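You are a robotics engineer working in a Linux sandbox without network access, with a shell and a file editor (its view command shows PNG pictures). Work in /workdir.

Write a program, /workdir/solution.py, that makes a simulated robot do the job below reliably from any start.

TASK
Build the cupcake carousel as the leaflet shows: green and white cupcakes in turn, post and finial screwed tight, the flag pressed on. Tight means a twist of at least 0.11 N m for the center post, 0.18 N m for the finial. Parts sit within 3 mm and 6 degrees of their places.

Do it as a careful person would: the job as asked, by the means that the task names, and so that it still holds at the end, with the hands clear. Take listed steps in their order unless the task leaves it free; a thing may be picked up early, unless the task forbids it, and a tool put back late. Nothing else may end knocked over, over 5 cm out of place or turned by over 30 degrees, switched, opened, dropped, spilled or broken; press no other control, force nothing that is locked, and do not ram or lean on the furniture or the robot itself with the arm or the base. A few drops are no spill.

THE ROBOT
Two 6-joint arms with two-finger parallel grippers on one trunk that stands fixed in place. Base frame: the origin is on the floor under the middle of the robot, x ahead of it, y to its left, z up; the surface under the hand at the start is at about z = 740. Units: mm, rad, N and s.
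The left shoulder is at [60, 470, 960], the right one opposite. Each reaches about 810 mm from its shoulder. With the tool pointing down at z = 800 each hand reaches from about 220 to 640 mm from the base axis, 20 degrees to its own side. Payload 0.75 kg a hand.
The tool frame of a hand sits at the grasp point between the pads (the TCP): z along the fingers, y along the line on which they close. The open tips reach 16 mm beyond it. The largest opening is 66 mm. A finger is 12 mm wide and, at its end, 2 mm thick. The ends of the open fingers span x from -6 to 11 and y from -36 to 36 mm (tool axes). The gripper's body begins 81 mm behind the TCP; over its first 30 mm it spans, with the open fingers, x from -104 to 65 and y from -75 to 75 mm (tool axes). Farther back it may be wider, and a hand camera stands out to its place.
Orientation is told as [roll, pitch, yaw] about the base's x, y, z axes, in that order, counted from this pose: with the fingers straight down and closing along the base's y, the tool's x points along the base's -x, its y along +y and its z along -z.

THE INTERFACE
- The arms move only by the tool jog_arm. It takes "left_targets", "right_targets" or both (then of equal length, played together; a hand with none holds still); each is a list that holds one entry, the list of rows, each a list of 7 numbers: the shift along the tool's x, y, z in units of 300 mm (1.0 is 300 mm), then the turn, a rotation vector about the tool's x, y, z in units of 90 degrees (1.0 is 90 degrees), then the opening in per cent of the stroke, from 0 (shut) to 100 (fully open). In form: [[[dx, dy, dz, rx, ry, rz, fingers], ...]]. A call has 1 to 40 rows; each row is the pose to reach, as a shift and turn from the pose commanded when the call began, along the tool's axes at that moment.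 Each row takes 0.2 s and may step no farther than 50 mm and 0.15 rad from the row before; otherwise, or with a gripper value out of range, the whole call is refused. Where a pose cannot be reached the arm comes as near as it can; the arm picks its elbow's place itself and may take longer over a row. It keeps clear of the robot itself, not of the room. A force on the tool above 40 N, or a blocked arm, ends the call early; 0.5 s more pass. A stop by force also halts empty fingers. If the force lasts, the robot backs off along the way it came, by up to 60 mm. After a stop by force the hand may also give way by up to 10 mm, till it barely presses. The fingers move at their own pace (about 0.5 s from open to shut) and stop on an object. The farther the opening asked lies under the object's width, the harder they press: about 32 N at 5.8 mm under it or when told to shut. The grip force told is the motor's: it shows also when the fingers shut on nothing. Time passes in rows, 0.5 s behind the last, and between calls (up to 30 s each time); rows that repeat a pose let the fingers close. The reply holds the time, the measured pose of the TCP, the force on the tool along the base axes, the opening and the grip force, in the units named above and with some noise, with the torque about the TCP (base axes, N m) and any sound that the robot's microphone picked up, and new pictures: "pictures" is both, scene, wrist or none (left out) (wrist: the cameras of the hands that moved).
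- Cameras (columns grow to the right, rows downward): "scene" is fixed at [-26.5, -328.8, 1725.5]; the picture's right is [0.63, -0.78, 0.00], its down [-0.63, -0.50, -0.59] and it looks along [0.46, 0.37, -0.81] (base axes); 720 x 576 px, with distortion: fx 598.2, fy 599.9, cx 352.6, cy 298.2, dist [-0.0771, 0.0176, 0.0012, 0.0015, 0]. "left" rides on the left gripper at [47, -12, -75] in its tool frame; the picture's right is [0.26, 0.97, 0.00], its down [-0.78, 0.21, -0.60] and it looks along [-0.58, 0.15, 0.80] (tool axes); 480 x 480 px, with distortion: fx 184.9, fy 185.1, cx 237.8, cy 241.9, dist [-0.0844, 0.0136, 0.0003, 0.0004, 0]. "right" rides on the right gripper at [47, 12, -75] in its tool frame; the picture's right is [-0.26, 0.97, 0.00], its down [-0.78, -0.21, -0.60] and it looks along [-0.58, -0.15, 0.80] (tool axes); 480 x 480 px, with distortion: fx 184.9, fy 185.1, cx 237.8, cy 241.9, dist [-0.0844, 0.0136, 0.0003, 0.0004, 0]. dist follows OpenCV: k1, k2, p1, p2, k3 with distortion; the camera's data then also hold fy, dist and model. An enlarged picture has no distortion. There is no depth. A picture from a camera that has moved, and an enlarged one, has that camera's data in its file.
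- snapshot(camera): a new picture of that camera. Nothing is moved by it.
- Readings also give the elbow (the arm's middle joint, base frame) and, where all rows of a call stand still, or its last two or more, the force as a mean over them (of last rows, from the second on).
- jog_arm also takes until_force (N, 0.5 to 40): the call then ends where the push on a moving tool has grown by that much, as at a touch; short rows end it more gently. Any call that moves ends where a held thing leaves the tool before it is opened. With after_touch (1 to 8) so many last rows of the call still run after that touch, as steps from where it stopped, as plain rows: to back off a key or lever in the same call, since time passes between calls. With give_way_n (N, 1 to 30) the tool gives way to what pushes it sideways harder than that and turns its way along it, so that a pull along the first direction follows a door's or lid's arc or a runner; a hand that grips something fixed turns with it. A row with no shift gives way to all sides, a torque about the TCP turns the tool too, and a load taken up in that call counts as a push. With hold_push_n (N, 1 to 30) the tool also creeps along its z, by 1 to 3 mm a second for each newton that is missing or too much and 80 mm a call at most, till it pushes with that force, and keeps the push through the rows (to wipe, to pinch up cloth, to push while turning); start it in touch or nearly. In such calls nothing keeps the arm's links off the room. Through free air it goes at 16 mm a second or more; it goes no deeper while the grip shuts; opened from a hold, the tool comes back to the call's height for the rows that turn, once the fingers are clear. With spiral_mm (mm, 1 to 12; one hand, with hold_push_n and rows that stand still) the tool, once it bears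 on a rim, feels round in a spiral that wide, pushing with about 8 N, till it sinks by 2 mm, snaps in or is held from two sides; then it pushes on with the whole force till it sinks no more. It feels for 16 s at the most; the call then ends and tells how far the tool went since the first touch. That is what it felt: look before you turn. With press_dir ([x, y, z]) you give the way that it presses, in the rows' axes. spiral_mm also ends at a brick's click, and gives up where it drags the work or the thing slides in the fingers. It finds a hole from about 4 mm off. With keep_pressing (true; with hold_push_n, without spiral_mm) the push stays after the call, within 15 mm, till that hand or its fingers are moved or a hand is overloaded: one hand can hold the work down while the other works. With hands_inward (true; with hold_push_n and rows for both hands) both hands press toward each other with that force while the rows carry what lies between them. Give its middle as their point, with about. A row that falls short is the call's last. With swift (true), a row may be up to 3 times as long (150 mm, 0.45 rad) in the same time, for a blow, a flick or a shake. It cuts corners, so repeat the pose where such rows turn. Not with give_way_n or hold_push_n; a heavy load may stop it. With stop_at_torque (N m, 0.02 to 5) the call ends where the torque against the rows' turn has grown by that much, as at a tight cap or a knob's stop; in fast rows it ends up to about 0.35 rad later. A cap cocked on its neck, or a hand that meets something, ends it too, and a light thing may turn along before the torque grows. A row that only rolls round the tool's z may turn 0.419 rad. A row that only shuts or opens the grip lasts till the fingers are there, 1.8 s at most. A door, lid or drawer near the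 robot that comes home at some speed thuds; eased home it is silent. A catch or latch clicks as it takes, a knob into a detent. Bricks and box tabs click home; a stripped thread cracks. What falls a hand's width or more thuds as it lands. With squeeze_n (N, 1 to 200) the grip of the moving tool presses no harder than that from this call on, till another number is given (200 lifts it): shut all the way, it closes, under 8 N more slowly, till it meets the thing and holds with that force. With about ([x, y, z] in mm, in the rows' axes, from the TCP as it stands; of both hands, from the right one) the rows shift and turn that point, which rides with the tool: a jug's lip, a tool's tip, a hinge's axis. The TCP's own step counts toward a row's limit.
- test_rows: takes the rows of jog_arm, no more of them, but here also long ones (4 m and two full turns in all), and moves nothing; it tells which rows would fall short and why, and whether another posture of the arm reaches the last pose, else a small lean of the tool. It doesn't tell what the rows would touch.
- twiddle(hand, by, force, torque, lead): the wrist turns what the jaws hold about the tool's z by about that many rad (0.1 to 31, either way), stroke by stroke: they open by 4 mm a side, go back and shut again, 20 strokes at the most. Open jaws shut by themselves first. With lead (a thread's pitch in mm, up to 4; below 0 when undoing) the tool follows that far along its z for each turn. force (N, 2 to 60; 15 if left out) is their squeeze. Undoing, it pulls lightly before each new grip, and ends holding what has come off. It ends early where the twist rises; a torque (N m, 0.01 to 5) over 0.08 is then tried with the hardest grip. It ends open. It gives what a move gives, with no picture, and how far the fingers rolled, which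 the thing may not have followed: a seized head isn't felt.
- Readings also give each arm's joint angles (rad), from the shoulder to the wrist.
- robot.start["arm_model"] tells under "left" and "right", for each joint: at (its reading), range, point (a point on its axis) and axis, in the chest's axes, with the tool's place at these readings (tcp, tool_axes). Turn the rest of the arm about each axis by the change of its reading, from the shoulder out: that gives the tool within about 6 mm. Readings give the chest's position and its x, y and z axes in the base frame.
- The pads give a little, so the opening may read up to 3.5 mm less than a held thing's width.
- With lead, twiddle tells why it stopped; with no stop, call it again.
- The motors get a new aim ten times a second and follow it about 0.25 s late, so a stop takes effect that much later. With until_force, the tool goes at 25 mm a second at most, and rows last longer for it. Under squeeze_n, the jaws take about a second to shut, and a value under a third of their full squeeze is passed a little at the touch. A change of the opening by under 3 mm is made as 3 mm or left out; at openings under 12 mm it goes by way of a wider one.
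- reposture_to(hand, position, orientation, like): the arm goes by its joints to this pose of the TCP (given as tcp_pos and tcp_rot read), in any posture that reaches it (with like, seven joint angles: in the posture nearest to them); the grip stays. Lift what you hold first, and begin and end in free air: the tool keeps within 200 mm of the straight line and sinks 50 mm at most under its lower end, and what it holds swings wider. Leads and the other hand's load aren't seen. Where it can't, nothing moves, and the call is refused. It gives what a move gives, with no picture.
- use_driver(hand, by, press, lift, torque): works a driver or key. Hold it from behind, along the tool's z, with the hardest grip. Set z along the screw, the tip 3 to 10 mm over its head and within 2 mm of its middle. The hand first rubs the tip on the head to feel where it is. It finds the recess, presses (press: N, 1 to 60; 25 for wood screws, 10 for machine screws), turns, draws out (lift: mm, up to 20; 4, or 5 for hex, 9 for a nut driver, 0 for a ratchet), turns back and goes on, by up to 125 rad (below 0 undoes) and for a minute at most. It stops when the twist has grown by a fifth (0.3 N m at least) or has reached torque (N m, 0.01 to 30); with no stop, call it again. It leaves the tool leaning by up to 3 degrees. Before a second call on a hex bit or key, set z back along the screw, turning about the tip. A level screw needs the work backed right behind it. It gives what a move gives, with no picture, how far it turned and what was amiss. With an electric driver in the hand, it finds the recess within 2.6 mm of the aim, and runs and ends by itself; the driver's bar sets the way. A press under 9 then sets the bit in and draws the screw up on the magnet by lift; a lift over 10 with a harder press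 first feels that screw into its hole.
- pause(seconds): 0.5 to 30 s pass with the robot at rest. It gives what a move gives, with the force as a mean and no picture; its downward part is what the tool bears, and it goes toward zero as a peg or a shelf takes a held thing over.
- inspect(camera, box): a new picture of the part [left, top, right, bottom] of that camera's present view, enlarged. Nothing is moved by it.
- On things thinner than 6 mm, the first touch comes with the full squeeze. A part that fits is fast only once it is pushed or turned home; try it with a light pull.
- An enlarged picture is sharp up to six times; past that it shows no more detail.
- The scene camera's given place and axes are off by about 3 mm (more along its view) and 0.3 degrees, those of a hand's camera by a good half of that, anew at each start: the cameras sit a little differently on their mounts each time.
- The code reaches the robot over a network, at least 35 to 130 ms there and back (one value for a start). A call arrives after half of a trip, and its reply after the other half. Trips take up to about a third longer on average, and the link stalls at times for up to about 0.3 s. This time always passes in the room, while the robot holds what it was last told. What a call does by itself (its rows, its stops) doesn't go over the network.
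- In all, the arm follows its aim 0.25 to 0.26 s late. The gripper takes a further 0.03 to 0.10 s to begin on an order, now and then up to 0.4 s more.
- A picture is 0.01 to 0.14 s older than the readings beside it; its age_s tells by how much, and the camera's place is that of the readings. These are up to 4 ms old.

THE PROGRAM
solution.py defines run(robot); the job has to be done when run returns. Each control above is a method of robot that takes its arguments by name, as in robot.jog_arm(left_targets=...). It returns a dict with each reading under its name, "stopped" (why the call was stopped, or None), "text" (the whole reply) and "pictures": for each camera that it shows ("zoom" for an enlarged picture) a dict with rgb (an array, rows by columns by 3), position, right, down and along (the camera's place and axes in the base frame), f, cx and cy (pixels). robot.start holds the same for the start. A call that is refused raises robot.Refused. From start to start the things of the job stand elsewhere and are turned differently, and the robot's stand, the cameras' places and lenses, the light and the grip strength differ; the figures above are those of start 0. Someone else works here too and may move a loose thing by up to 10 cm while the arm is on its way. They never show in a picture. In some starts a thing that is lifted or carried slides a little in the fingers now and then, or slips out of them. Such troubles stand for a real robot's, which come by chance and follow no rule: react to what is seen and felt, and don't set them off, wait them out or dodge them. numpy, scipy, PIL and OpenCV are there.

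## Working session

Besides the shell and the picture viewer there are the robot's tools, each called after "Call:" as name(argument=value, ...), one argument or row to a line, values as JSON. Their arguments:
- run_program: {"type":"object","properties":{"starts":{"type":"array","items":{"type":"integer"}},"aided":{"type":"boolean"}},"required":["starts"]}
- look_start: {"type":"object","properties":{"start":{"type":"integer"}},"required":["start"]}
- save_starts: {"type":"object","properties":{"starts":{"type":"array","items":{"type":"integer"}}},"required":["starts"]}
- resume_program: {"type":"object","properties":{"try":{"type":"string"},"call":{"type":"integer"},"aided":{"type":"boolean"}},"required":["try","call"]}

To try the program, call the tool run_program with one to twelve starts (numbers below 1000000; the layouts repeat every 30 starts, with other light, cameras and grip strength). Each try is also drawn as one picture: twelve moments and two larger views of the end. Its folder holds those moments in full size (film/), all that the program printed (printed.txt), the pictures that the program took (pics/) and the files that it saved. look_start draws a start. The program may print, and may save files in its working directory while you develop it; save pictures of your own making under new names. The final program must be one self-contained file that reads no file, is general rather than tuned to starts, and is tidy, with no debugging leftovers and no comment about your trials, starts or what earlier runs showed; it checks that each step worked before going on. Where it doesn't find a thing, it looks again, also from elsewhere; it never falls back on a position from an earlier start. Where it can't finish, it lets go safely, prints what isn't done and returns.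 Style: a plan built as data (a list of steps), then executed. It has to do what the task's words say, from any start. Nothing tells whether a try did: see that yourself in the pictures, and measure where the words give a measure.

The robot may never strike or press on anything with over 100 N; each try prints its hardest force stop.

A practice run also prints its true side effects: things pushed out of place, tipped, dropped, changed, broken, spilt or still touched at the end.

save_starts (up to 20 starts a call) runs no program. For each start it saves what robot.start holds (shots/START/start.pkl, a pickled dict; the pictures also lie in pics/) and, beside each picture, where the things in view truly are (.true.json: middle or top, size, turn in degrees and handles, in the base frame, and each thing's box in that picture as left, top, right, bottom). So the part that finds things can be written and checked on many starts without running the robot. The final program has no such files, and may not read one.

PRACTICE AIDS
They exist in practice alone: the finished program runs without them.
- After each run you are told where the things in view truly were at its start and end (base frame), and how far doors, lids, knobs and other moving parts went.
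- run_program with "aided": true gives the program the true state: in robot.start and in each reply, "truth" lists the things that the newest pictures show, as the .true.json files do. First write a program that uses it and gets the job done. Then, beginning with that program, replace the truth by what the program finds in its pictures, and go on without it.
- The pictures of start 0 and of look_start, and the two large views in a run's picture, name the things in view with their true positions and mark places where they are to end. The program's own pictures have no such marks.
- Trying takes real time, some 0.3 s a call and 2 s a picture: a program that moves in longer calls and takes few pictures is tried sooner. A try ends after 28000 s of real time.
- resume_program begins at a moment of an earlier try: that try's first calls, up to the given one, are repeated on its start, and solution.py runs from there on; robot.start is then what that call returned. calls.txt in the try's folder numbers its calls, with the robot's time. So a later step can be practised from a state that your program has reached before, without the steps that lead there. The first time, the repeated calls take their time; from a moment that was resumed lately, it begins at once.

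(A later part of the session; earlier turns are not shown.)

```bash
cd /workdir; cat dev/h_eyes.py
```

```text
# ---------------------------------------------------------------- looking

TABLE_AREA = ((200, -650), (850, 760))
BASE_AREA = ((300, -250), (720, 350))
WALL_FROM_BASE = 780.0
WOOD_COLOUR = np.array([1.37, 1.0, 0.745])
SEEN = 0.3  # the least agreement of an outline with the picture
SWINGS = (0, 10, -10, 22, -22, 40, -40)  # degrees by which a part may have swung between the pads


def disc(middle, radius):
    return middle + radius * level(np.arange(12) * 30 * DEG)


def padded(points, margin):
    return (points[:, None] + margin * STAR).reshape(-1, 3)


def acquire(view, part, reach):
    """Turns a view so that a part's outline falls on the part, if it is within so many rad."""
    outline = Outline(view, part.kind.shape, inverse(view.pose) @ part.pose)
    if len(outline.points) < 50:
        return 0.0
    right, down = outline.best_slide(reach * view.focal[0]) / view.focal
    middle = carry(inverse(view.pose), part.pose[:3, 3])
    view.change[3:] += change_of(frame(rotation=swing(unit(middle / middle[2] + [right, down, 0]), unit(middle))))[3:]
    return agreement(fit([view], [part], [view.freedom(8, 0.06)], (10, 6, 3))[:, 0])


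class Eyes:
    """Finds the parts and keeps track of them."""

    def __init__(self, robot, room):
        self.room, self.arms = room, room.arms
        self.scene, self.base = Camera(robot, "scene"), None
        for arm in self.arms:
            outwards = -np.sign(arm.chain.shoulder[1]) * np.array([0, -20, -38, -55, -75]) * DEG
            angles = arm.solve(frame(arm.chain.shoulder + 190 * level(outwards) + 60 * Z, tool_axes(outwards, 0.0)))
            angles = angles[room.clearance(arm, angles, solids=room.solids()) > 20]
            arm.parking = max(angles, key=lambda angles: self.table_in_sight(arm, angles) - abs(angles[0]))

    def table_in_sight(self, arm, angles):
        lens = self.scene.lens
        image = lens.open.copy()
        for body in arm.bodies(angles):
            lens.mask(body, image)
        places = np.array(list(itertools.product(range(280, 700, 40), range(-480, 600, 40), [TABLE])))
        return lens.sees(lens.project(places), image) @ (0.1 + (length(places - [490, 50, TABLE]) < 180))

    def sights(self, arm, target, count, heights=(985, 1045)):
        """Joint angles, as unlike each other as may be, from which a hand's camera sees a point."""
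        angles = np.array([arm.sight(target, bearing * DEG, lean * DEG, height) for height in heights
                           for bearing in range(-45, 46, 15) for lean in (-25, -12, 0, 10, 20, 32)])
        angles = angles[(arm.chain.leeway(angles) > 0.15) & (self.room.clearance(arm, angles, FULL_GAP) > 18)]
        away = length(arm.pose_at(angles)[:, :3, 3] - target)
        angles, chosen = angles[away < away.min(initial=np.inf) + 220], []
        while len(chosen) < min(count, len(angles)):
            spread = length(angles[:, None] - np.array(chosen)).min(1) if chosen else -away[away < away.min() + 220]
            chosen.append(angles[spread.argmax()])
        return chosen

    def look_from(self, arm, angles):
        """Takes an empty hand to these joint angles and gets its fingers out of its camera's view."""
        if angles is not arm.angles:
            self.room.go(arm, angles)
        if arm.gap < FULL_GAP - 6:
            arm.set_fingers(FULL_GAP)

    def tour(self, arm, goals, close_up=None):
        """Views from each of these joint angles; the arm ends parked."""
        views = []
        while goals:
            goal = goals.pop(int(np.argmin(arm.chain.travel(arm.angles, np.array(goals)))))
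            with contextlib.suppress(Trouble):
                self.look_from(arm, goal)
                views.append(arm.camera.shoot(self.arms))
                if close_up is not None and views[-1].sharpness(close_up.mean(0)):
                    views.append(arm.camera.shoot(self.arms, close_up))
        self.room.go(arm, arm.parking)
        return views

    def scene_views(self):
        corners = np.array(list(itertools.product((230, 700), (-220, 220), (TABLE, TABLE + 110))))
        return [self.scene.shoot(self.arms, corners + y * Y) for y in (-280, 60, 400)]

    def side_sights(self, arm, count):
        return self.sights(arm, np.array([460, 100 + 0.72 * arm.chain.shoulder[1], TABLE]), count)

    def find_base(self):
        """Looks for the base with the scene camera, then with each hand."""
        middle = np.array([490, 50, TABLE])
        for arm in (None, *self.arms):
            views = self.tour(arm, self.sights(arm, middle, 2)) if arm else [self.scene.shoot(self.arms, disc(middle, 330))]
            for view in views:
                for score, base in find([view], BASE, 1, [], BASE_AREA):
                    if score > SEEN:
                        return base
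        raise Trouble("the base is nowhere to be seen")

    def calibrate(self):
        """Finds the base, and from many views of it the errors of the arms and cameras. Returns the views."""
        self.room.fixtures = np.array([(450, 0, TABLE, *Z, 700, 205)], float)
        for arm in self.arms:
            self.room.go(arm, arm.parking)
        base = self.base = self.find_base()
        middle = base.pose[:3, 3]
        self.room.wall = max(middle[1] + WALL_FROM_BASE, self.room.wall)
        views = [*self.scene_views(), self.scene.shoot(self.arms, disc(middle, 130))]
        for arm in self.arms:
            views += self.tour(arm, self.sights(arm, middle, 6) + self.side_sights(arm, 3), disc(middle, 165))
        unknowns, good = [base.freedom(20, spin=0.1), (self.scene.errors, [3, 3, 5, 0.005, 0.005, 0.005])], []
        for camera in (self.scene, *(arm.camera for arm in self.arms)):
            own = [view for view in views if view.camera is camera]
            scores = np.array([acquire(view, base, 0.17 if camera.arm else 0.03) for view in own])
            fitting = [view for view, score in zip(own, scores) if score > max(0.6 * scores.max(), SEEN)]
            if camera.arm and len(fitting) < 4:
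                raise Trouble(f"the {camera.name} camera does not make out the base")
            for view in set(own) - set(fitting):
                view.change[:] = 0
            self.take_tint(camera, fitting, own)
            good += fitting
        for arm in self.arms:
            unknowns += [(arm.errors, [0.02] * 5 + [0.05, 3, 3, 2, 0.004, 0.004, 0.004]),
                         (arm.camera.errors, [1.8, 1.8, 2.5, 0.003, 0.003, 0.003])]
        fit(good, [base], unknowns + [view.freedom(0.3, 0.001) for view in good], (6, 4, 2))
        far = heading(middle - self.arms[0].chain.shoulder) - heading(base.pose[:3, 0])
        base.ride_on(None, base.pose @ spun(far - wrap(far, BASE.period)))
        base.done, self.room.parts = True, [base]
        self.room.fixtures = np.zeros((0, 8))
        return [view for view in views if view.distortion.any() or view.camera is self.scene]

    def take_tint(self, camera, fitting, views):
        """Takes a camera's colour cast from the table around the base."""
        points = np.vstack([disc(self.base.pose[:3, 3] - 20 * Z, radius) for radius in (130, 142, 154)])
        colours = np.vstack([WOOD_COLOUR * 100] + [view.sample(view.rgb, pixels)[view.sees(pixels)] + 1
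                                                   for view in fitting for pixels in [view.project(points)]])
        camera.tint = np.median(colours / colours[:, 1:2], 0) / WOOD_COLOUR
        for view in views:
            view.maps.clear()

    def take_stock(self, views):
        """Finds all loose parts anew. Returns whether none is missing."""
        room, complete = self.room, True
        room.parts = [part for part in room.parts if part.done or part.parent]
        for kind, count in STOCK.items():
            count -= sum(part.kind is kind for part in room.parts)
            found = []
            for lying in (False, True)[:1 + bool(kind.lying)]:
                if sum(score > 1.5 * SEEN for score, _ in found) < count:
                    found += find(views, kind, count, room.parts, TABLE_AREA, lying)
            for score, part in sorted(found, key=lambda pair: -pair[0]):
                if count and score > 0.8 * SEEN and part.gap_to(room.parts) > -5:
                    room.parts.append(part)
                    count -= 1
            complete &= count == 0
            for view in views:
                view.maps.clear()
        self.note_fixtures()
        return complete

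    def note_fixtures(self):
        """Infers the rack, the board, the leaflet and the free table from the parts."""
        room, middle = self.room, self.base.pose[:3, 3] * [1, 1, 0]
        loose = [part for part in room.parts if not part.done and part.parent is None]
        standing = [part for part in loose if slant(part.pose) < 0.3]
        fixtures = [(*part.pose[:2, 3], 750, *Z, 25, 10) for part in standing if part.kind is POLE]
        board = np.array([part.pose[:2, 3] for part in standing if part.kind in (POST, FLAG)])
        if len(board) and length(board[0] - board[-1]) < 170:
            fixtures += [(*place, 742, *Z, 23, 5) for place in np.linspace(board[0], board[-1], 6)]
        if not len(room.free_spots):
            places = np.array([part.pose[:3, 3] for part in [self.base, *loose]])[:, :2]
            leaflet = middle + [(290, y, TABLE + 110) for y in range(-150, 301, 50)]
            fixtures += [(*place, *Z, 55, 130) for place in leaflet if length(places - place[:2]).min() > 95]
            border = cv2.convexHull(np.float32(np.vstack([places, disc(middle, 165)[:, :2]])))
            room.free_spots = np.array([(x, y, TABLE) for x in range(200, 700, 20) for y in range(-500, 600, 20)
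                                        if cv2.pointPolygonTest(border, (x, y), False) > 0])
        room.fixtures = np.unique(np.vstack([room.fixtures, *fixtures]).round(), axis=0)

    def follow_base(self, views):
        """Finds the base again if it has been moved."""
        base = self.base
        unknowns = [base.freedom(4, spin=0.04)] + [view.freedom(1.5, 0.004) for view in views]
        if agreement(fit(views, [base], unknowns, (8, 4, 2), self.room.parts)[:, 0]) < SEEN:
            for score, found in find(views, BASE, 1, [], BASE_AREA):
                if score > SEEN:
                    spin = heading(found.pose[:3, 0]) - heading(base.pose[:3, 0])
                    base.ride_on(None, found.pose @ spun(wrap(spin, BASE.period) - spin))
        base.keep_change()

    def survey(self, views=()):
        """Finds all loose parts, looking from more places while any is missing."""
        views = list(views)
        for count in (2, 5):
            if views and self.take_stock(views):
                return
            for arm in self.arms:
                if not arm.load:
                    goals = self.side_sights(arm, count)[-3:] + self.sights(arm, self.base.pose[:3, 3], count)[-2:]
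                    views += self.tour(arm, goals)
            views = views[-14:] + self.scene_views()
            self.follow_base(views)
        self.take_stock(views)

    def forget(self, part):
        self.room.parts.remove(part)
        raise Lost(f"the {part.kind.name} is not where it was")

    def look_closely(self, part):
        """Finds out just how a part rests, and whether it is there at all."""
        arm, match = min(self.arms, key=lambda arm: length(arm.chain.shoulder - part.middle)), 0.0
        for goal in self.sights(arm, part.middle, 3, part.middle[2] + np.array([145, 230])):
            self.look_from(arm, goal)
            match = max(match, self.check_part(arm, part, part.parent is None))
            if match > 2.2 * SEEN:
                return
        if match < 1.4 * SEEN:
            self.forget(part)

    def look_on(self, seat, kind):
        """Looks whether a missing part stands on a seat."""
        part = Part(kind, raised(seat.pose, seat.slack))
        part.ride_on(seat.parent)
        self.room.parts.append(part)
        with contextlib.suppress(Lost):
            self.look_closely(part)

    def check_part(self, arm, part, unsure=False):
        """Corrects a resting part's pose by what a hand's camera sees of it; if unsure, it may rest in any way."""
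        views = [arm.camera.shoot(self.arms, padded(part.hull(), 14))]
        start, kind = part.pose, part.kind
        outline = Outline(views[0], kind.shape, inverse(views[0].pose) @ start)
        guesses = [start]
        if len(outline.points):
            right, down = outline.best_slide(11 * np.median(outline.scale)) / np.median(outline.scale)
            shift, sight = views[0].pose[:3, :3] @ [right, down, 0], unit(part.middle - views[0].pose[:3, 3])
            guesses.append(frame(shift - sight * shift[2] / min(sight[2], -0.4)) @ start)
        if unsure:
            views.append(self.scene.shoot(self.arms, padded(part.hull(), 14)))
            rests = np.vstack([resting_poses(kind, True), resting_poses(kind, False)])
            places = [carry(guess, kind.shape.middle) * [1, 1, 0] + rise * Z for guess in guesses for rise in (0, 10)]
            guesses += [frame(place) @ rest for place in places for rest in rests]
        loose = [view.freedom(2, 0.001) for view in views[1:]]
        return self.best_of(part, guesses, lambda: fit(views, [part], [part.freedom(6, 2, 0.01), *loose], (5, 2.5, 1.2),
                                                       self.room.parts), 0.75)

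    @staticmethod
    def best_of(placed, guesses, fitting, enough, doubt=0.08):
        """Fits from each guess of a pose till one is good enough, and keeps the best. Returns its agreement.

        The second guess has to beat the first by half the doubt, any other by all of it.
        """
        start, results = placed.pose, []
        for guess in guesses:
            placed.ride_on(placed.parent, guess)
            outlines = fitting()[:, 0]
            results.append((agreement(outlines), sum(len(outline.points) for outline in outlines), placed.pose))
            if results[-1][0] > enough and results[-1][1] >= 0.7 * results[0][1]:
                break
        scores, counts, poses = zip(*results)
        shown = np.minimum(np.array(counts) / (0.7 * max(counts[0], np.median(counts)) + 1), 1)
        best = (scores * shown - doubt * np.minimum(np.arange(len(scores)) / 2, 1)).argmax()
        placed.ride_on(placed.parent, poses[best] if scores[best] > SEEN else start)
        return scores[best]

    def fit_grip(self, arm, views, swings, enough):
        """Finds how a part sits in the fingers; it may have slid in them, or swung by one of these angles."""
        arm.centre_grip()
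        part, start = arm.load, arm.grip.pose
        slides = [0 * Z] + [far * way for far in (7, 16) for way in (-Z, start[:3, 2])] + [7 * Z]
        guesses = [frame(slide) @ start @ nudge([0, 0, 0, 0, swung * DEG, 0])
                   for swung in swings for slide in slides[:6 if abs(swung) < 20 else 2]]
        guesses.insert(1, arm.pose)
        unknowns = [(arm.grip.change, [2, 0.7, 2, 0.012, 0.04, 0.015]), part.freedom(0, spin=0.05)]
        return self.best_of(arm.grip, guesses, lambda: fit(views, [part], unknowns, (5, 2.5, 1.2), self.room.parts),
                            enough, 0.08 if len(views) > 1 else 0.16)

    def check_grip(self, arm):
        return self.fit_grip(arm, [arm.camera.shoot(self.arms, padded(arm.load.hull(), 10))], SWINGS, 0.5)

    def post_watcher(self, arm, angles, target):
        """Sends the other hand to where it sees a point from the side while this arm works at these angles.

        Returns whether there was such a place.
        """
        room, watcher = self.room, self.room.other(arm)
        options = np.array([watcher.angles] + [
            watcher.sight(target, bearing * DEG, lean * DEG, target[2] + rise) for bearing in range(-45, 46, 15)
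            for lean, rise in ((0, 150), (15, 110), (15, 170), (30, 70), (30, 120), (42, 50), (42, 85))])
        solids = np.vstack([room.solids([arm.load]), room.bulk(arm, angles, 45), room.bulk(arm, arm.angles, 25)])
        able = (watcher.chain.leeway(options) > 0.1) & (room.clearance(watcher, options, FULL_GAP, solids=solids) > 20)
        eyes = watcher.camera.pose_at(options)
        sight, own = target - eyes[:, :3, 3], target - arm.camera.pose_at(angles[0])[:3, 3]
        marks = target + 10 * Z + np.array([0 * X, 14 * X, -14 * X, 14 * Y, -14 * Y, 25 * Z])
        rays = marks[:, None] + np.linspace(0.08, 0.8, 25)[:, None] * (eyes[:, None, None, :3, 3] - marks[:, None])
        hidden = (distances(rays, np.vstack([room.solids([arm.load]), room.bulk(arm, angles[0])])).min((-1, -2)) < 0).mean(1)
        worth = np.abs(np.sin(heading(sight) - heading(own))) - 2 * hidden - length(sight) / 700 + 0.6 * unit(sight)[:, 2]
        worth += 0.2 * (np.arange(len(options)) == 0) - 9 * ((unit(sight) * eyes[:, :3, 2]).sum(1) < np.cos(17 * DEG))
        best = np.where(able, worth, -np.inf).argmax()
        if able[best]:
            self.look_from(watcher, options[best] if best else watcher.angles)
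        return able[best] and worth[best] > -5

    def check_seat(self, arm, part, seat, enough=0.55):
        """Measures a part, held or not, against the carousel with all cameras. Returns the agreement of each.

        If the part does not agree well enough where it is thought to be, it is looked for nearby.
        """
        arm.centre_grip()
        hull, middle = part.hull(), seat.pose[:3, 3]
        around = np.vstack([disc(middle, 50), disc(middle + seat.depth * Z, 20), padded(hull, 8)])
        low = around[around[:, 2] < max(hull[:, 2].min(), middle[2] + seat.depth) + 70]
        views = [arm.camera.shoot(self.arms, low)]
        views += [camera.shoot(self.arms, around) for camera in (self.room.other(arm).camera, self.scene)]
        guides = [other for other in self.room.parts if other.done and other.kind in (POST, CANOPY, FINIAL) and other is not part]
        unknowns = [(arm.trim, [1.5, 1.5, 1.5, 0.005, 0.005, 0.005]), self.base.freedom(2, spin=0.02),
                    views[1].freedom(1.5, 0.005), views[2].freedom(0.7, 0.0005)]
        unknowns += [guide.freedom(0.3, 0.5, 0.002, 0.005) for guide in guides]
        unknowns.append((arm.grip.change, [2.5, 0.7, 2.5, 0.012, 0.04, 0.015]) if part is arm.load
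                        else part.freedom(3, 4, 0.05, 0.05))
        for again in (True, False):
            outlines = fit(views, [part, self.base, *guides], unknowns, (5, 2.5, 1.2), self.room.parts)
            match = agreement(outlines[:, 0])
            if match > enough or not again:
                break
            if part is arm.load:
                self.fit_grip(arm, views, SWINGS[:1 if match > 0.55 else None], 0.8)
            else:
                guesses = [*frame(8 * np.array([0 * Z, X, -X, Y, -Y, Z, -Z])) @ part.pose, seat.pose]
                self.best_of(part, guesses, lambda: fit(views, [part], unknowns[-1:], (5, 2.5, 1.2), self.room.parts), 0.6)
        for placed in (self.base, arm.grip, part):
            placed.keep_change()
        return match, agreement(outlines[:, 1:].ravel())
```

```bash
cd /workdir; cat dev/i_hands.py dev/j_job.py
```

```text
# ---------------------------------------------------------------- handling

DRAW = 38.0  # how far the rack may be drawn out of the way
MAST, SHOULDER = 4.3, 22.0  # the width of the flag's mast, and the height at which it is clear of the sleeve
SNAPPING = (14.0, 22.0, 30.0, 38.0, 46.0, 54.0)  # N; the joints' friction takes about a third of it


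class Hands:
    """Takes parts, puts them down and screws them on."""

    def __init__(self, room, eyes):
        self.room, self.eyes = room, eyes
        self.origin = None  # where the part in hand was taken from

    def approach(self, arm, part, grip):
        """Brings the open fingers round a part, looking at it on the way."""
        room, kind = self.room, part.kind
        arm.opening = min(kind.width + 2 * kind.play, FULL_GAP)
        before = part.pose @ grip @ BACK_OFF
        rises = np.array([1, 0.6, 0.3, 0]) * np.clip(part.hull()[:, 2].max() + 30 - before[2, 3], 10, 70)
        angles = arm.solve(raised(before, rises))
        able = (arm.chain.leeway(angles) > 0.03) & (room.clearance(arm, angles, arm.opening, solids=room.solids()) > 8)
        room.go(arm, angles[np.argmax(able | (rises == 0))])
        for nearer in (True, False):
            if self.eyes.check_part(arm, part) < SEEN and not part.parent:
                self.eyes.forget(part)
            grips = grip @ frame(rotation=about(1, np.array([0, 5, -5]) * DEG))
            ease = room.ease(arm, part, part.pose, part.pose @ grips, 16, arm.opening)
            if ease.max() < -0.1:
                raise Trouble(f"the {kind.name} needs another grip")
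            grip = grips[0 if ease[0] > 0 else ease.argmax()]
            if nearer:
                room.go(arm, arm.solve(part.pose @ grip @ BACK_OFF), 80)
        arm.line_to(part.pose @ grip, speed=45)
        if arm.home_in(part.pose @ grip, within=1.6, tries=3) > 6:
            arm.settle_aim()
            arm.line_to(arm.pose @ BACK_OFF)
            raise Lost(f"the hand does not get to the {kind.name}")

    @staticmethod
    def shut_on(arm, part, width=None):
        """Shuts the fingers on a part and checks that they met it, where it is so wide."""
        width = width or part.kind.width
        arm.set_fingers(0, part.kind.squeeze)
        if not max(0.72 * width - 2, 1.2) < arm.gap < width + 4:
            arm.set_fingers(part.kind.width + 2 * part.kind.play)
            arm.line_to(arm.pose @ BACK_OFF)
            raise Lost(f"the fingers missed the {part.kind.name}")

    def grasp(self, arm, part, grip):
        """Grips a part, which the fingers centre between them."""
        self.approach(arm, part, grip)
        self.shut_on(arm, part)
        self.origin = Seat(part.pose, fitting=Fitting((16.0,)))
        local = inverse(arm.pose) @ part.pose
        middle = local[:3, 3] - local[:3, 2] * (local[:3, 3] @ local[:3, 2])
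        centred = frame(middle * [1, 0, 1], swing(local[:3, 2], local[:3, 2] * [1, 0, 1])) @ frame(-middle) @ local
        arm.grip.ride_on(arm, arm.pose)
        part.ride_on(arm.grip, arm.pose @ centred)
        arm.load = part
        if part.kind.soft:
            across = part.pose[:3, :3].T @ arm.pose[:3, 1]
            part.squash = frame(rotation=np.eye(3) - max(1 - (arm.gap + 1) / part.kind.width, 0) * np.outer(across, across))

    def lift(self, arm):
        arm.line_to(raised(arm.pose, 30.0), speed=35)
        self.check_hold(arm)

    def check_hold(self, arm):
        part = arm.load
        if arm.gap < part.kind.width / 2 or self.eyes.check_grip(arm) < SEEN and arm.gap < 0.72 * part.kind.width - 2:
            arm.load = None
            self.room.parts.remove(part)
            raise Lost(f"the {part.kind.name} slipped out of the fingers")

    @staticmethod
    def aligned(arm, seat):
        """The tool pose that puts the held part on a seat with the least turn."""
        spin = seat.spin(arm.load)
        spin -= wrap(spin, seat.period) if seat.period else 0
        return seat.pose @ spun(spin) @ inverse(arm.load.pose) @ arm.pose

    def look_at_seat(self, arm, seat, enough=0.8):
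        sunk = max(-seat.over(arm.load) - 1, 0)  # where the seat has stopped a part, the fingers have slid down it
        arm.grip.ride_on(arm, raised(arm.grip.pose, sunk))
        held, guides = self.eyes.check_seat(arm, arm.load, seat, enough)
        if guides < SEEN:
            raise Lost("the base is not where it was")
        if held < SEEN or arm.gap < arm.load.kind.width / 2:
            self.check_hold(arm)

    def hover(self, arm, seat):
        """Carries the held part over a seat."""
        part, mouth = arm.load, carry(seat.pose, seat.depth * Z)
        for _ in range(3):
            ease, tool = self.room.placing(arm, seat)
            if ease <= -0.1:
                raise Trouble(f"the {part.kind.name} can't be put there as it is held")
            angles = arm.solve(raised(tool, seat.depth + 12))
            watched = not seat.parent or self.eyes.post_watcher(arm, angles[None], mouth)
            self.room.go(arm, angles, 120)
            if not watched:
                self.eyes.post_watcher(arm, angles[None], mouth)
            self.look_at_seat(arm, seat) if seat.parent else self.check_hold(arm)
            aligned = self.aligned(arm, seat)
            change = change_of(inverse(tool) @ aligned)
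            if (length(change[:3]) < 8 and length(change[3:]) < 0.12
                    and self.room.ease(arm, part, seat.pose, aligned, seat.depth, part.kind.width + 10) > min(ease - 0.2, EASY)):
                return
        raise Trouble(f"the {part.kind.name} keeps moving in the fingers")

    def lower(self, arm, seat):
        """Lowers the held part past each lip of its seat; where it catches, lifts it, looks and tries again."""
        part, aside = arm.load, np.zeros(3)
        for lip in seat.fitting.lips:
            goal = max(lip - 11, seat.slack - 2.5) if seat.parent else 0
            for attempt in range(7):
                tool = frame(aside) @ self.aligned(arm, seat)
                if seat.over(part) > lip + 1 or attempt:
                    arm.line_to(raised(tool, lip + 4), speed=40)
                    arm.home_in(raised(tool, lip + 4), (inverse(arm.pose) @ part.pose)[:3, 3], tries=3)
                arm.line_to(raised(tool, goal), speed=14)
                reached = seat.over(part)
                if reached < max(lip - 5.5, seat.slack + 2.5, 4) or not seat.parent:
                    break
                if attempt == 6 or attempt and reached > lip + 4:
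                    self.withdraw(arm, seat)
                arm.line_to(raised(arm.pose, 5.0), speed=20)
                self.look_at_seat(arm, seat)
                aside = 0.35 * attempt * level(2.4 * attempt)
        if goal > seat.slack:
            arm.line_to(raised(frame(aside) @ self.aligned(arm, seat), seat.slack), speed=35)

    @staticmethod
    def withdraw(arm, seat):
        arm.line_to(raised(arm.pose, seat.depth + 10 - seat.over(arm.load)), speed=35)
        raise Trouble(f"the {arm.load.kind.name} does not go into its place")

    @staticmethod
    def press(arm, forces, enough=lambda: False):
        """Pushes down where the hand stands with each of these forces in turn, till it is enough."""
        angles = arm.solve(raised(arm.pose, -1.2))
        with contextlib.suppress(Lost):
            for force in forces:
                rising = np.linspace(arm.push, force, int(abs(force - arm.push) / 5) + 2)[1:]
                arm.follow([angles] * len(rising), rising, rest=1 + (force > 10))
                if enough():
                    break

    def push_home(self, arm, seat):
        """Pushes the held part harder by turns till it is home. Takes it out again if it sits badly."""
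        part, fitting = arm.load, seat.fitting
        for push in fitting.pushes:
            if push:
                self.press(arm, [push])
            self.look_at_seat(arm, seat, 0.55)
            if seat.has(part):
                break
        if fitting.pushes and not seat.bears(part):
            self.withdraw(arm, seat)

    def let_go(self, arm, seat):
        part, before = arm.load, arm.pose
        part.ride_on(seat.parent, part.pose if seat.parent else seat.pose @ spun(seat.spin(part) * bool(part.kind.period)))
        arm.load, part.squash = None, np.eye(4)
        arm.set_fingers(part.kind.width + 10)
        arm.line_to(before @ BACK_OFF, speed=45)
        if seat.parent and self.eyes.check_seat(arm, part, seat)[0] < 0.6 * SEEN:
            self.eyes.forget(part)

    def put(self, arm, seat):
        self.hover(arm, seat)
        self.lower(arm, seat)
        self.push_home(arm, seat)
        self.let_go(arm, seat)

    def set_down(self, arm, sockets):
        """Puts the held part back, or on a rest."""
        seats = [*self.room.rests(arm.load, sockets), self.origin]
        self.put(arm, max(seats, key=lambda seat: min(self.room.placing(arm, seat)[0], 2 * EASY)))

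    def best_stroke(self, part):
        """The arm and the grips, in clockwise order, of the best turn that can be given to a standing part."""
        grips, costs = grips_on(part.kind)
        strokes = []
        for arm in self.room.arms:
            ease, angles = self.room.ease_at(arm, part, part.pose, 0.0), arm.solve(part.pose @ grips)
            leeway = np.minimum(arm.chain.leeway(angles), 0.5)
            for row, first in np.argwhere(ease > EASY / 2):
                columns = (first - np.arange(25)) % len(BEARINGS)
                smooth = np.abs(np.diff(angles[row, columns], axis=0)).max(1) < 0.3
                for count in range(4, 1 + np.argmin([*(smooth & (ease[row, columns[1:]] > EASY / 2)), False]), 2):
                    used = row, columns[:count + 1]
                    worth = 0.5 * np.log(count) + ease[used].min() + leeway[used].min() - 2 * costs[row, 0]
                    strokes.append((worth, arm, grips[used]))
        if not strokes:
            raise Trouble(f"no hand can turn the {part.kind.name}")
        return max(strokes, key=lambda stroke: stroke[0])[1:]

    def stroke(self, arm, part, seat, grips, readings):
        """Turns a part through these grips, or till it resists, and goes back open. Returns whether it resisted.

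        The torque read while it runs freely is the joints' friction; what is read beyond that is the twist.
        """
        tools = raised(seat.pose @ spun(seat.spin(part)), seat.over(part)) @ grips
        way, twists, reached, resists = arm.solve(tools), [], 0, False
        piece = len(way) // 2 if seat.over(part) > 3.5 else 2
        arm.home_in(tools[0], within=1.3, tries=2)
        self.shut_on(arm, part)
        try:
            while reached < len(way) - 1 and not resists:
                reached += piece
                arm.follow(way[reached - piece + 1:reached + 1], 3.0)
                readings.append(arm.reply[arm.side + "_ft_torque"][2])
                twists.append(readings[-1] - min(np.median(readings), 0.09))
                resists = twists[-1] > 1.55 * seat.fitting.twist or len(twists) > 3 and min(twists[-4:]) > 0.1
            if resists:
                arm.follow([arm.angles], 3.0)
        finally:
            arm.set_fingers(part.kind.width + 2 * part.kind.play)
        arm.follow(arm.paced(way[reached::-1], 190))
        return resists

    def screw(self, part, seat):
        """Runs a part down its thread till it is home and has resisted two strokes in a row."""
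        arm, grips = self.best_stroke(part)
        self.eyes.post_watcher(arm, arm.solve(part.pose @ grips[::4]), seat.pose[:3, 3])
        self.approach(arm, part, grips[0])
        self.eyes.check_seat(arm, part, seat)
        readings, resisted = [], 0
        for _ in range(14):
            for _ in range(48 // len(grips) + 1):
                resisted = resisted + 1 if self.stroke(arm, part, seat, grips, readings) else 0
                if resisted:
                    break
            if self.eyes.check_seat(arm, part, seat)[1] < SEEN:
                raise Lost("the base is not where it was")
            part.caught |= seat.over(part) < seat.slack - 2.5 and seat.bears(part)
            part.fast = resisted >= 2 and seat.has(part)
            if part.fast or resisted > 3 or not (seat.bears(part) or part.caught):
                break
        arm.line_to(arm.pose @ BACK_OFF)

    def best_press(self, flag):
        """The arm and the grip on the flag's mast with which the corners of the fingertips stand over its sleeve."""
        bearings, leans = (angles.ravel() for angles in np.meshgrid(BEARINGS, np.array([-58, -51, -44, -37, 37, 44, 51, 58]) * DEG))
        grips = frame(SHOULDER * Z, tool_axes(bearings, leans)) @ frame(-np.outer(1 + 6 * np.sign(leans), X) - 16 * Z)
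        costs = 0.6 * np.sin(bearings) ** 2 + 0.8 * np.abs(np.abs(leans) - 46 * DEG) + 0.1 * (leans < 0)
        plans = []
        for arm in self.room.arms:
            ease = self.room.ease(arm, flag, flag.pose, flag.pose @ grips, 0.0, FLAG.width + 2 * FLAG.play)
            worth = np.where(ease > 0, ease - costs, -9) - self.room.whim * self.room.dice.random(len(ease))
            plans.append((worth.max(), arm, grips[worth.argmax()]))
        worth, arm, grip = max(plans, key=lambda plan: plan[0])
        if worth < -8:
            raise Trouble("no hand can press the flag")
        return arm, grip

    def snap_on(self, flag, seat):
        """Holds the flag by its mast and presses on its sleeve, harder and harder, till it is heard to snap on."""
        arm, grip = self.best_press(flag)
        self.eyes.post_watcher(arm, arm.solve(flag.pose @ grip)[None], seat.pose[:3, 3])
        self.approach(arm, flag, grip)
        try:
            self.eyes.check_seat(arm, flag, seat)
            arm.home_in(raised(seat.pose @ spun(seat.spin(flag)), seat.slack) @ grip, tries=3)
            self.shut_on(arm, flag, MAST)
            arm.heard = ""
            self.press(arm, SNAPPING, lambda: "snap" in arm.heard)
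            self.press(arm, [0.0])
            flag.fast = flag.caught = "snap" in arm.heard
        finally:
            arm.set_fingers(FLAG.width + 2 * FLAG.play)
        arm.line_to(arm.pose @ BACK_OFF)
        self.eyes.check_seat(arm, flag, seat)

    def draw_rack(self, part):
        """Draws the rack, by the foot of a middle pole, a little way from a part that it hems in."""
        room = self.room
        poles = [pole for pole in room.loose(POLE) if not pole.parent and not pole.lying]
        if len(poles) < 2 or part.gap_to(poles) > 120:
            return False
        places = np.array([pole.middle for pole in poles])
        way = unit(np.cross(np.linalg.svd(places - places.mean(0))[2][0], Z))
        way *= np.sign((places.mean(0) - part.middle) @ way)
        pole = poles[length(places - 0.9 * places.mean(0) - 0.1 * part.middle).argmin()]
        arm = min(room.arms, key=lambda arm: length(arm.chain.shoulder - pole.middle))
        bearing = heading(-way) - heading(pole.pose[:3, 0])
        grips = np.array([frame(height * Z, tool_axes(bearing + aside * DEG, lean * DEG)) for height in (38, 48, 60, 75)
                          for aside in (0, -12, 12) for lean in (58, 51, 65, 44)])
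        ease = room.ease(arm, pole, pole.pose, pole.pose @ grips, 0.0, POLE.width + 2 * POLE.play)
        ahead = room.solids(poles)
        ahead = room.clearance(arm, arm.solve(frame(DRAW * way) @ pole.pose @ grips), solids=ahead[ahead[:, 6] != 25])
        worth = np.minimum(ease, ahead / 10).clip(-1, 2 * EASY) - 0.004 * np.arange(len(grips))
        if worth.max() < 0:
            return False
        self.approach(arm, pole, grips[worth.argmax()])
        self.shut_on(arm, pole)
        arm.line_to(frame(DRAW * way) @ arm.pose, speed=15)
        for other in poles:
            other.ride_on(None, frame(DRAW * way) @ other.pose)
        arm.follow([arm.angles])
        arm.set_fingers(POLE.width + 2 * POLE.play)
        arm.line_to(arm.pose @ BACK_OFF)
        return True


# ---------------------------------------------------------------- the job

@dataclass(frozen=True, eq=False)
class Step:
    kind: Kind
    on: Kind  # what carries the part
    place: np.ndarray  # where its foot goes, in the axes of that
    fitting: Fitting


PLAN = [
    Step(POST, BASE, 0 * Z, Fitting((10.0,), (3.0,), slack=5.5, twist=0.11)),
    Step(DRUM, BASE, 0 * Z, Fitting((183.0, 153.0), (3.0, 6.0, 9.0))),
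    *(Step((GREEN_CUPCAKE, WHITE_CUPCAKE)[ring % 2], BASE, RINGS[ring], Fitting((8.0,), (0.0, 2.5), within=1.7, funnel=1.5))
      for ring in (0, 5, 1, 4, 2, 3)),
    *(Step(POLE, BASE, SOCKETS[socket] + 2 * Z, Fitting((16.0,), (3.0, 6.0))) for socket in (0, 1, 5, 2, 4, 3)),
    Step(CANOPY, BASE, 106 * Z, Fitting((30.0, 16.0), (3.0,), period=CANOPY.period)),
    Step(FINIAL, POST, 174.3 * Z, Fitting((9.0,), (3.0,), slack=8.4, twist=0.18)),
    Step(FLAG, FINIAL, 27 * Z, Fitting((10.0,), (4.0,), slack=2.0)),
]


class Builder:
    """Carries out the steps of the plan and mends what goes wrong."""

    def __init__(self, robot):
        self.room = Room([Arm(robot, side) for side in ("left", "right")])
        self.eyes = Eyes(robot, self.room)
        self.hands = Hands(self.room, self.eyes)
        self.built, self.stale, self.rack_drawn = {}, False, False

    def prepare(self):
        for arm in self.room.arms:
            arm.settle_aim()
        self.eyes.survey(self.eyes.calibrate())

    @property
    def holder(self):
        return next((arm for arm in self.room.arms if arm.load), None)

    def seat_of(self, step):
        parent = next(part for part in self.room.parts if part.done and part.kind is step.on)
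        return Seat(frame(step.place), parent, step.fitting)

    def sockets_besides(self, step):
        return [self.seat_of(other) for other in PLAN if other.kind is POLE and other is not step]

    def part_at(self, seat, kind):
        return next((part for part in self.room.loose(kind)
                     if part.parent is seat.parent and seat.beside(part) < 20), None)

    def bring(self, step, seat):
        """Gets a part onto a seat, by way of rests where it has to be gripped anew."""
        for _ in range(4):
            arm, stop = self.holder, seat
            if not arm:
                misplaced = self.part_at(seat, step.kind)
                parts = [misplaced] if misplaced else self.room.loose(step.kind)
                if not parts:
                    raise Lost(f"no {step.kind.name} is in sight")
                for part in parts:
                    if not part.parent and (part.lying or part.kind is FINIAL):
                        self.eyes.look_closely(part)
                arm, part, grip, stop = self.room.choose(parts, seat, self.sockets_besides(step))
                self.hands.grasp(arm, part, grip)
                self.hands.lift(arm)
            part = arm.load
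            self.hands.put(arm, stop)
            if stop is seat:
                return part
        raise Trouble(f"the {step.kind.name} does not get to its place")

    def attempt(self, step):
        seat = self.seat_of(step)
        part = self.part_at(seat, step.kind)
        if not part or not seat.takes(part):
            part = self.bring(step, seat)
        if seat.slack and seat.takes(part) and not part.fast:
            (self.hands.screw if step.fitting.twist else self.hands.snap_on)(part, seat)
        if not seat.keeps(part):
            raise Trouble(f"the {step.kind.name} is not home")
        part.done, self.built[step] = True, part

    def mend(self, step, troubles):
        """Gets ready for another attempt."""
        self.room.whim = min(0.12 * len(troubles), 0.6)
        if self.holder:
            self.hands.check_hold(self.holder)
        if isinstance(troubles[-1], Hemmed):
            self.stale = True
            if not self.rack_drawn and step.kind is not POLE and self.hands.draw_rack(self.room.loose(step.kind)[0]):
                self.rack_drawn = True
            else:
                self.room.daring = min(self.room.daring + 2, 6)
        if self.stale:
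            self.eyes.survey()
            self.stale, seat = False, self.seat_of(step)
            if sum(part.kind is step.kind for part in self.room.parts) < STOCK[step.kind] and not self.part_at(seat, step.kind):
                self.eyes.look_on(seat, step.kind)
        elif self.holder and len(troubles) % 2 == 0:
            self.hands.set_down(self.holder, self.sockets_besides(step))

    def carry_out(self, step):
        troubles, self.room.whim, self.room.daring = [], 0.0, 0.0
        while len(troubles) < 10:
            try:
                if troubles:
                    self.mend(step, troubles)
                return self.attempt(step)
            except Trouble as trouble:
                print(f"Trying again: {trouble}.")
                troubles.append(trouble)
                self.stale |= isinstance(trouble, Lost)
        raise troubles[-1]

    def stand_clear(self):
        """Puts down what a hand still holds and parks the arms."""
        with contextlib.suppress(Trouble):
            if self.holder:
                self.hands.set_down(self.holder, self.sockets_besides(None))
        for arm in self.room.arms:
            with contextlib.suppress(Trouble):
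                self.room.go(arm, arm.parking)


def run(robot):
    builder = Builder(robot)
    try:
        builder.prepare()
        for step in PLAN:
            builder.carry_out(step)
    except (Trouble, robot.Refused) as trouble:
        print(f"Giving up: {trouble}.")
    builder.stand_clear()
    left = [step.kind.name for step in PLAN if step not in builder.built]
    print(f"Not done: {', '.join(left)}." if left else "The carousel is built.")
```

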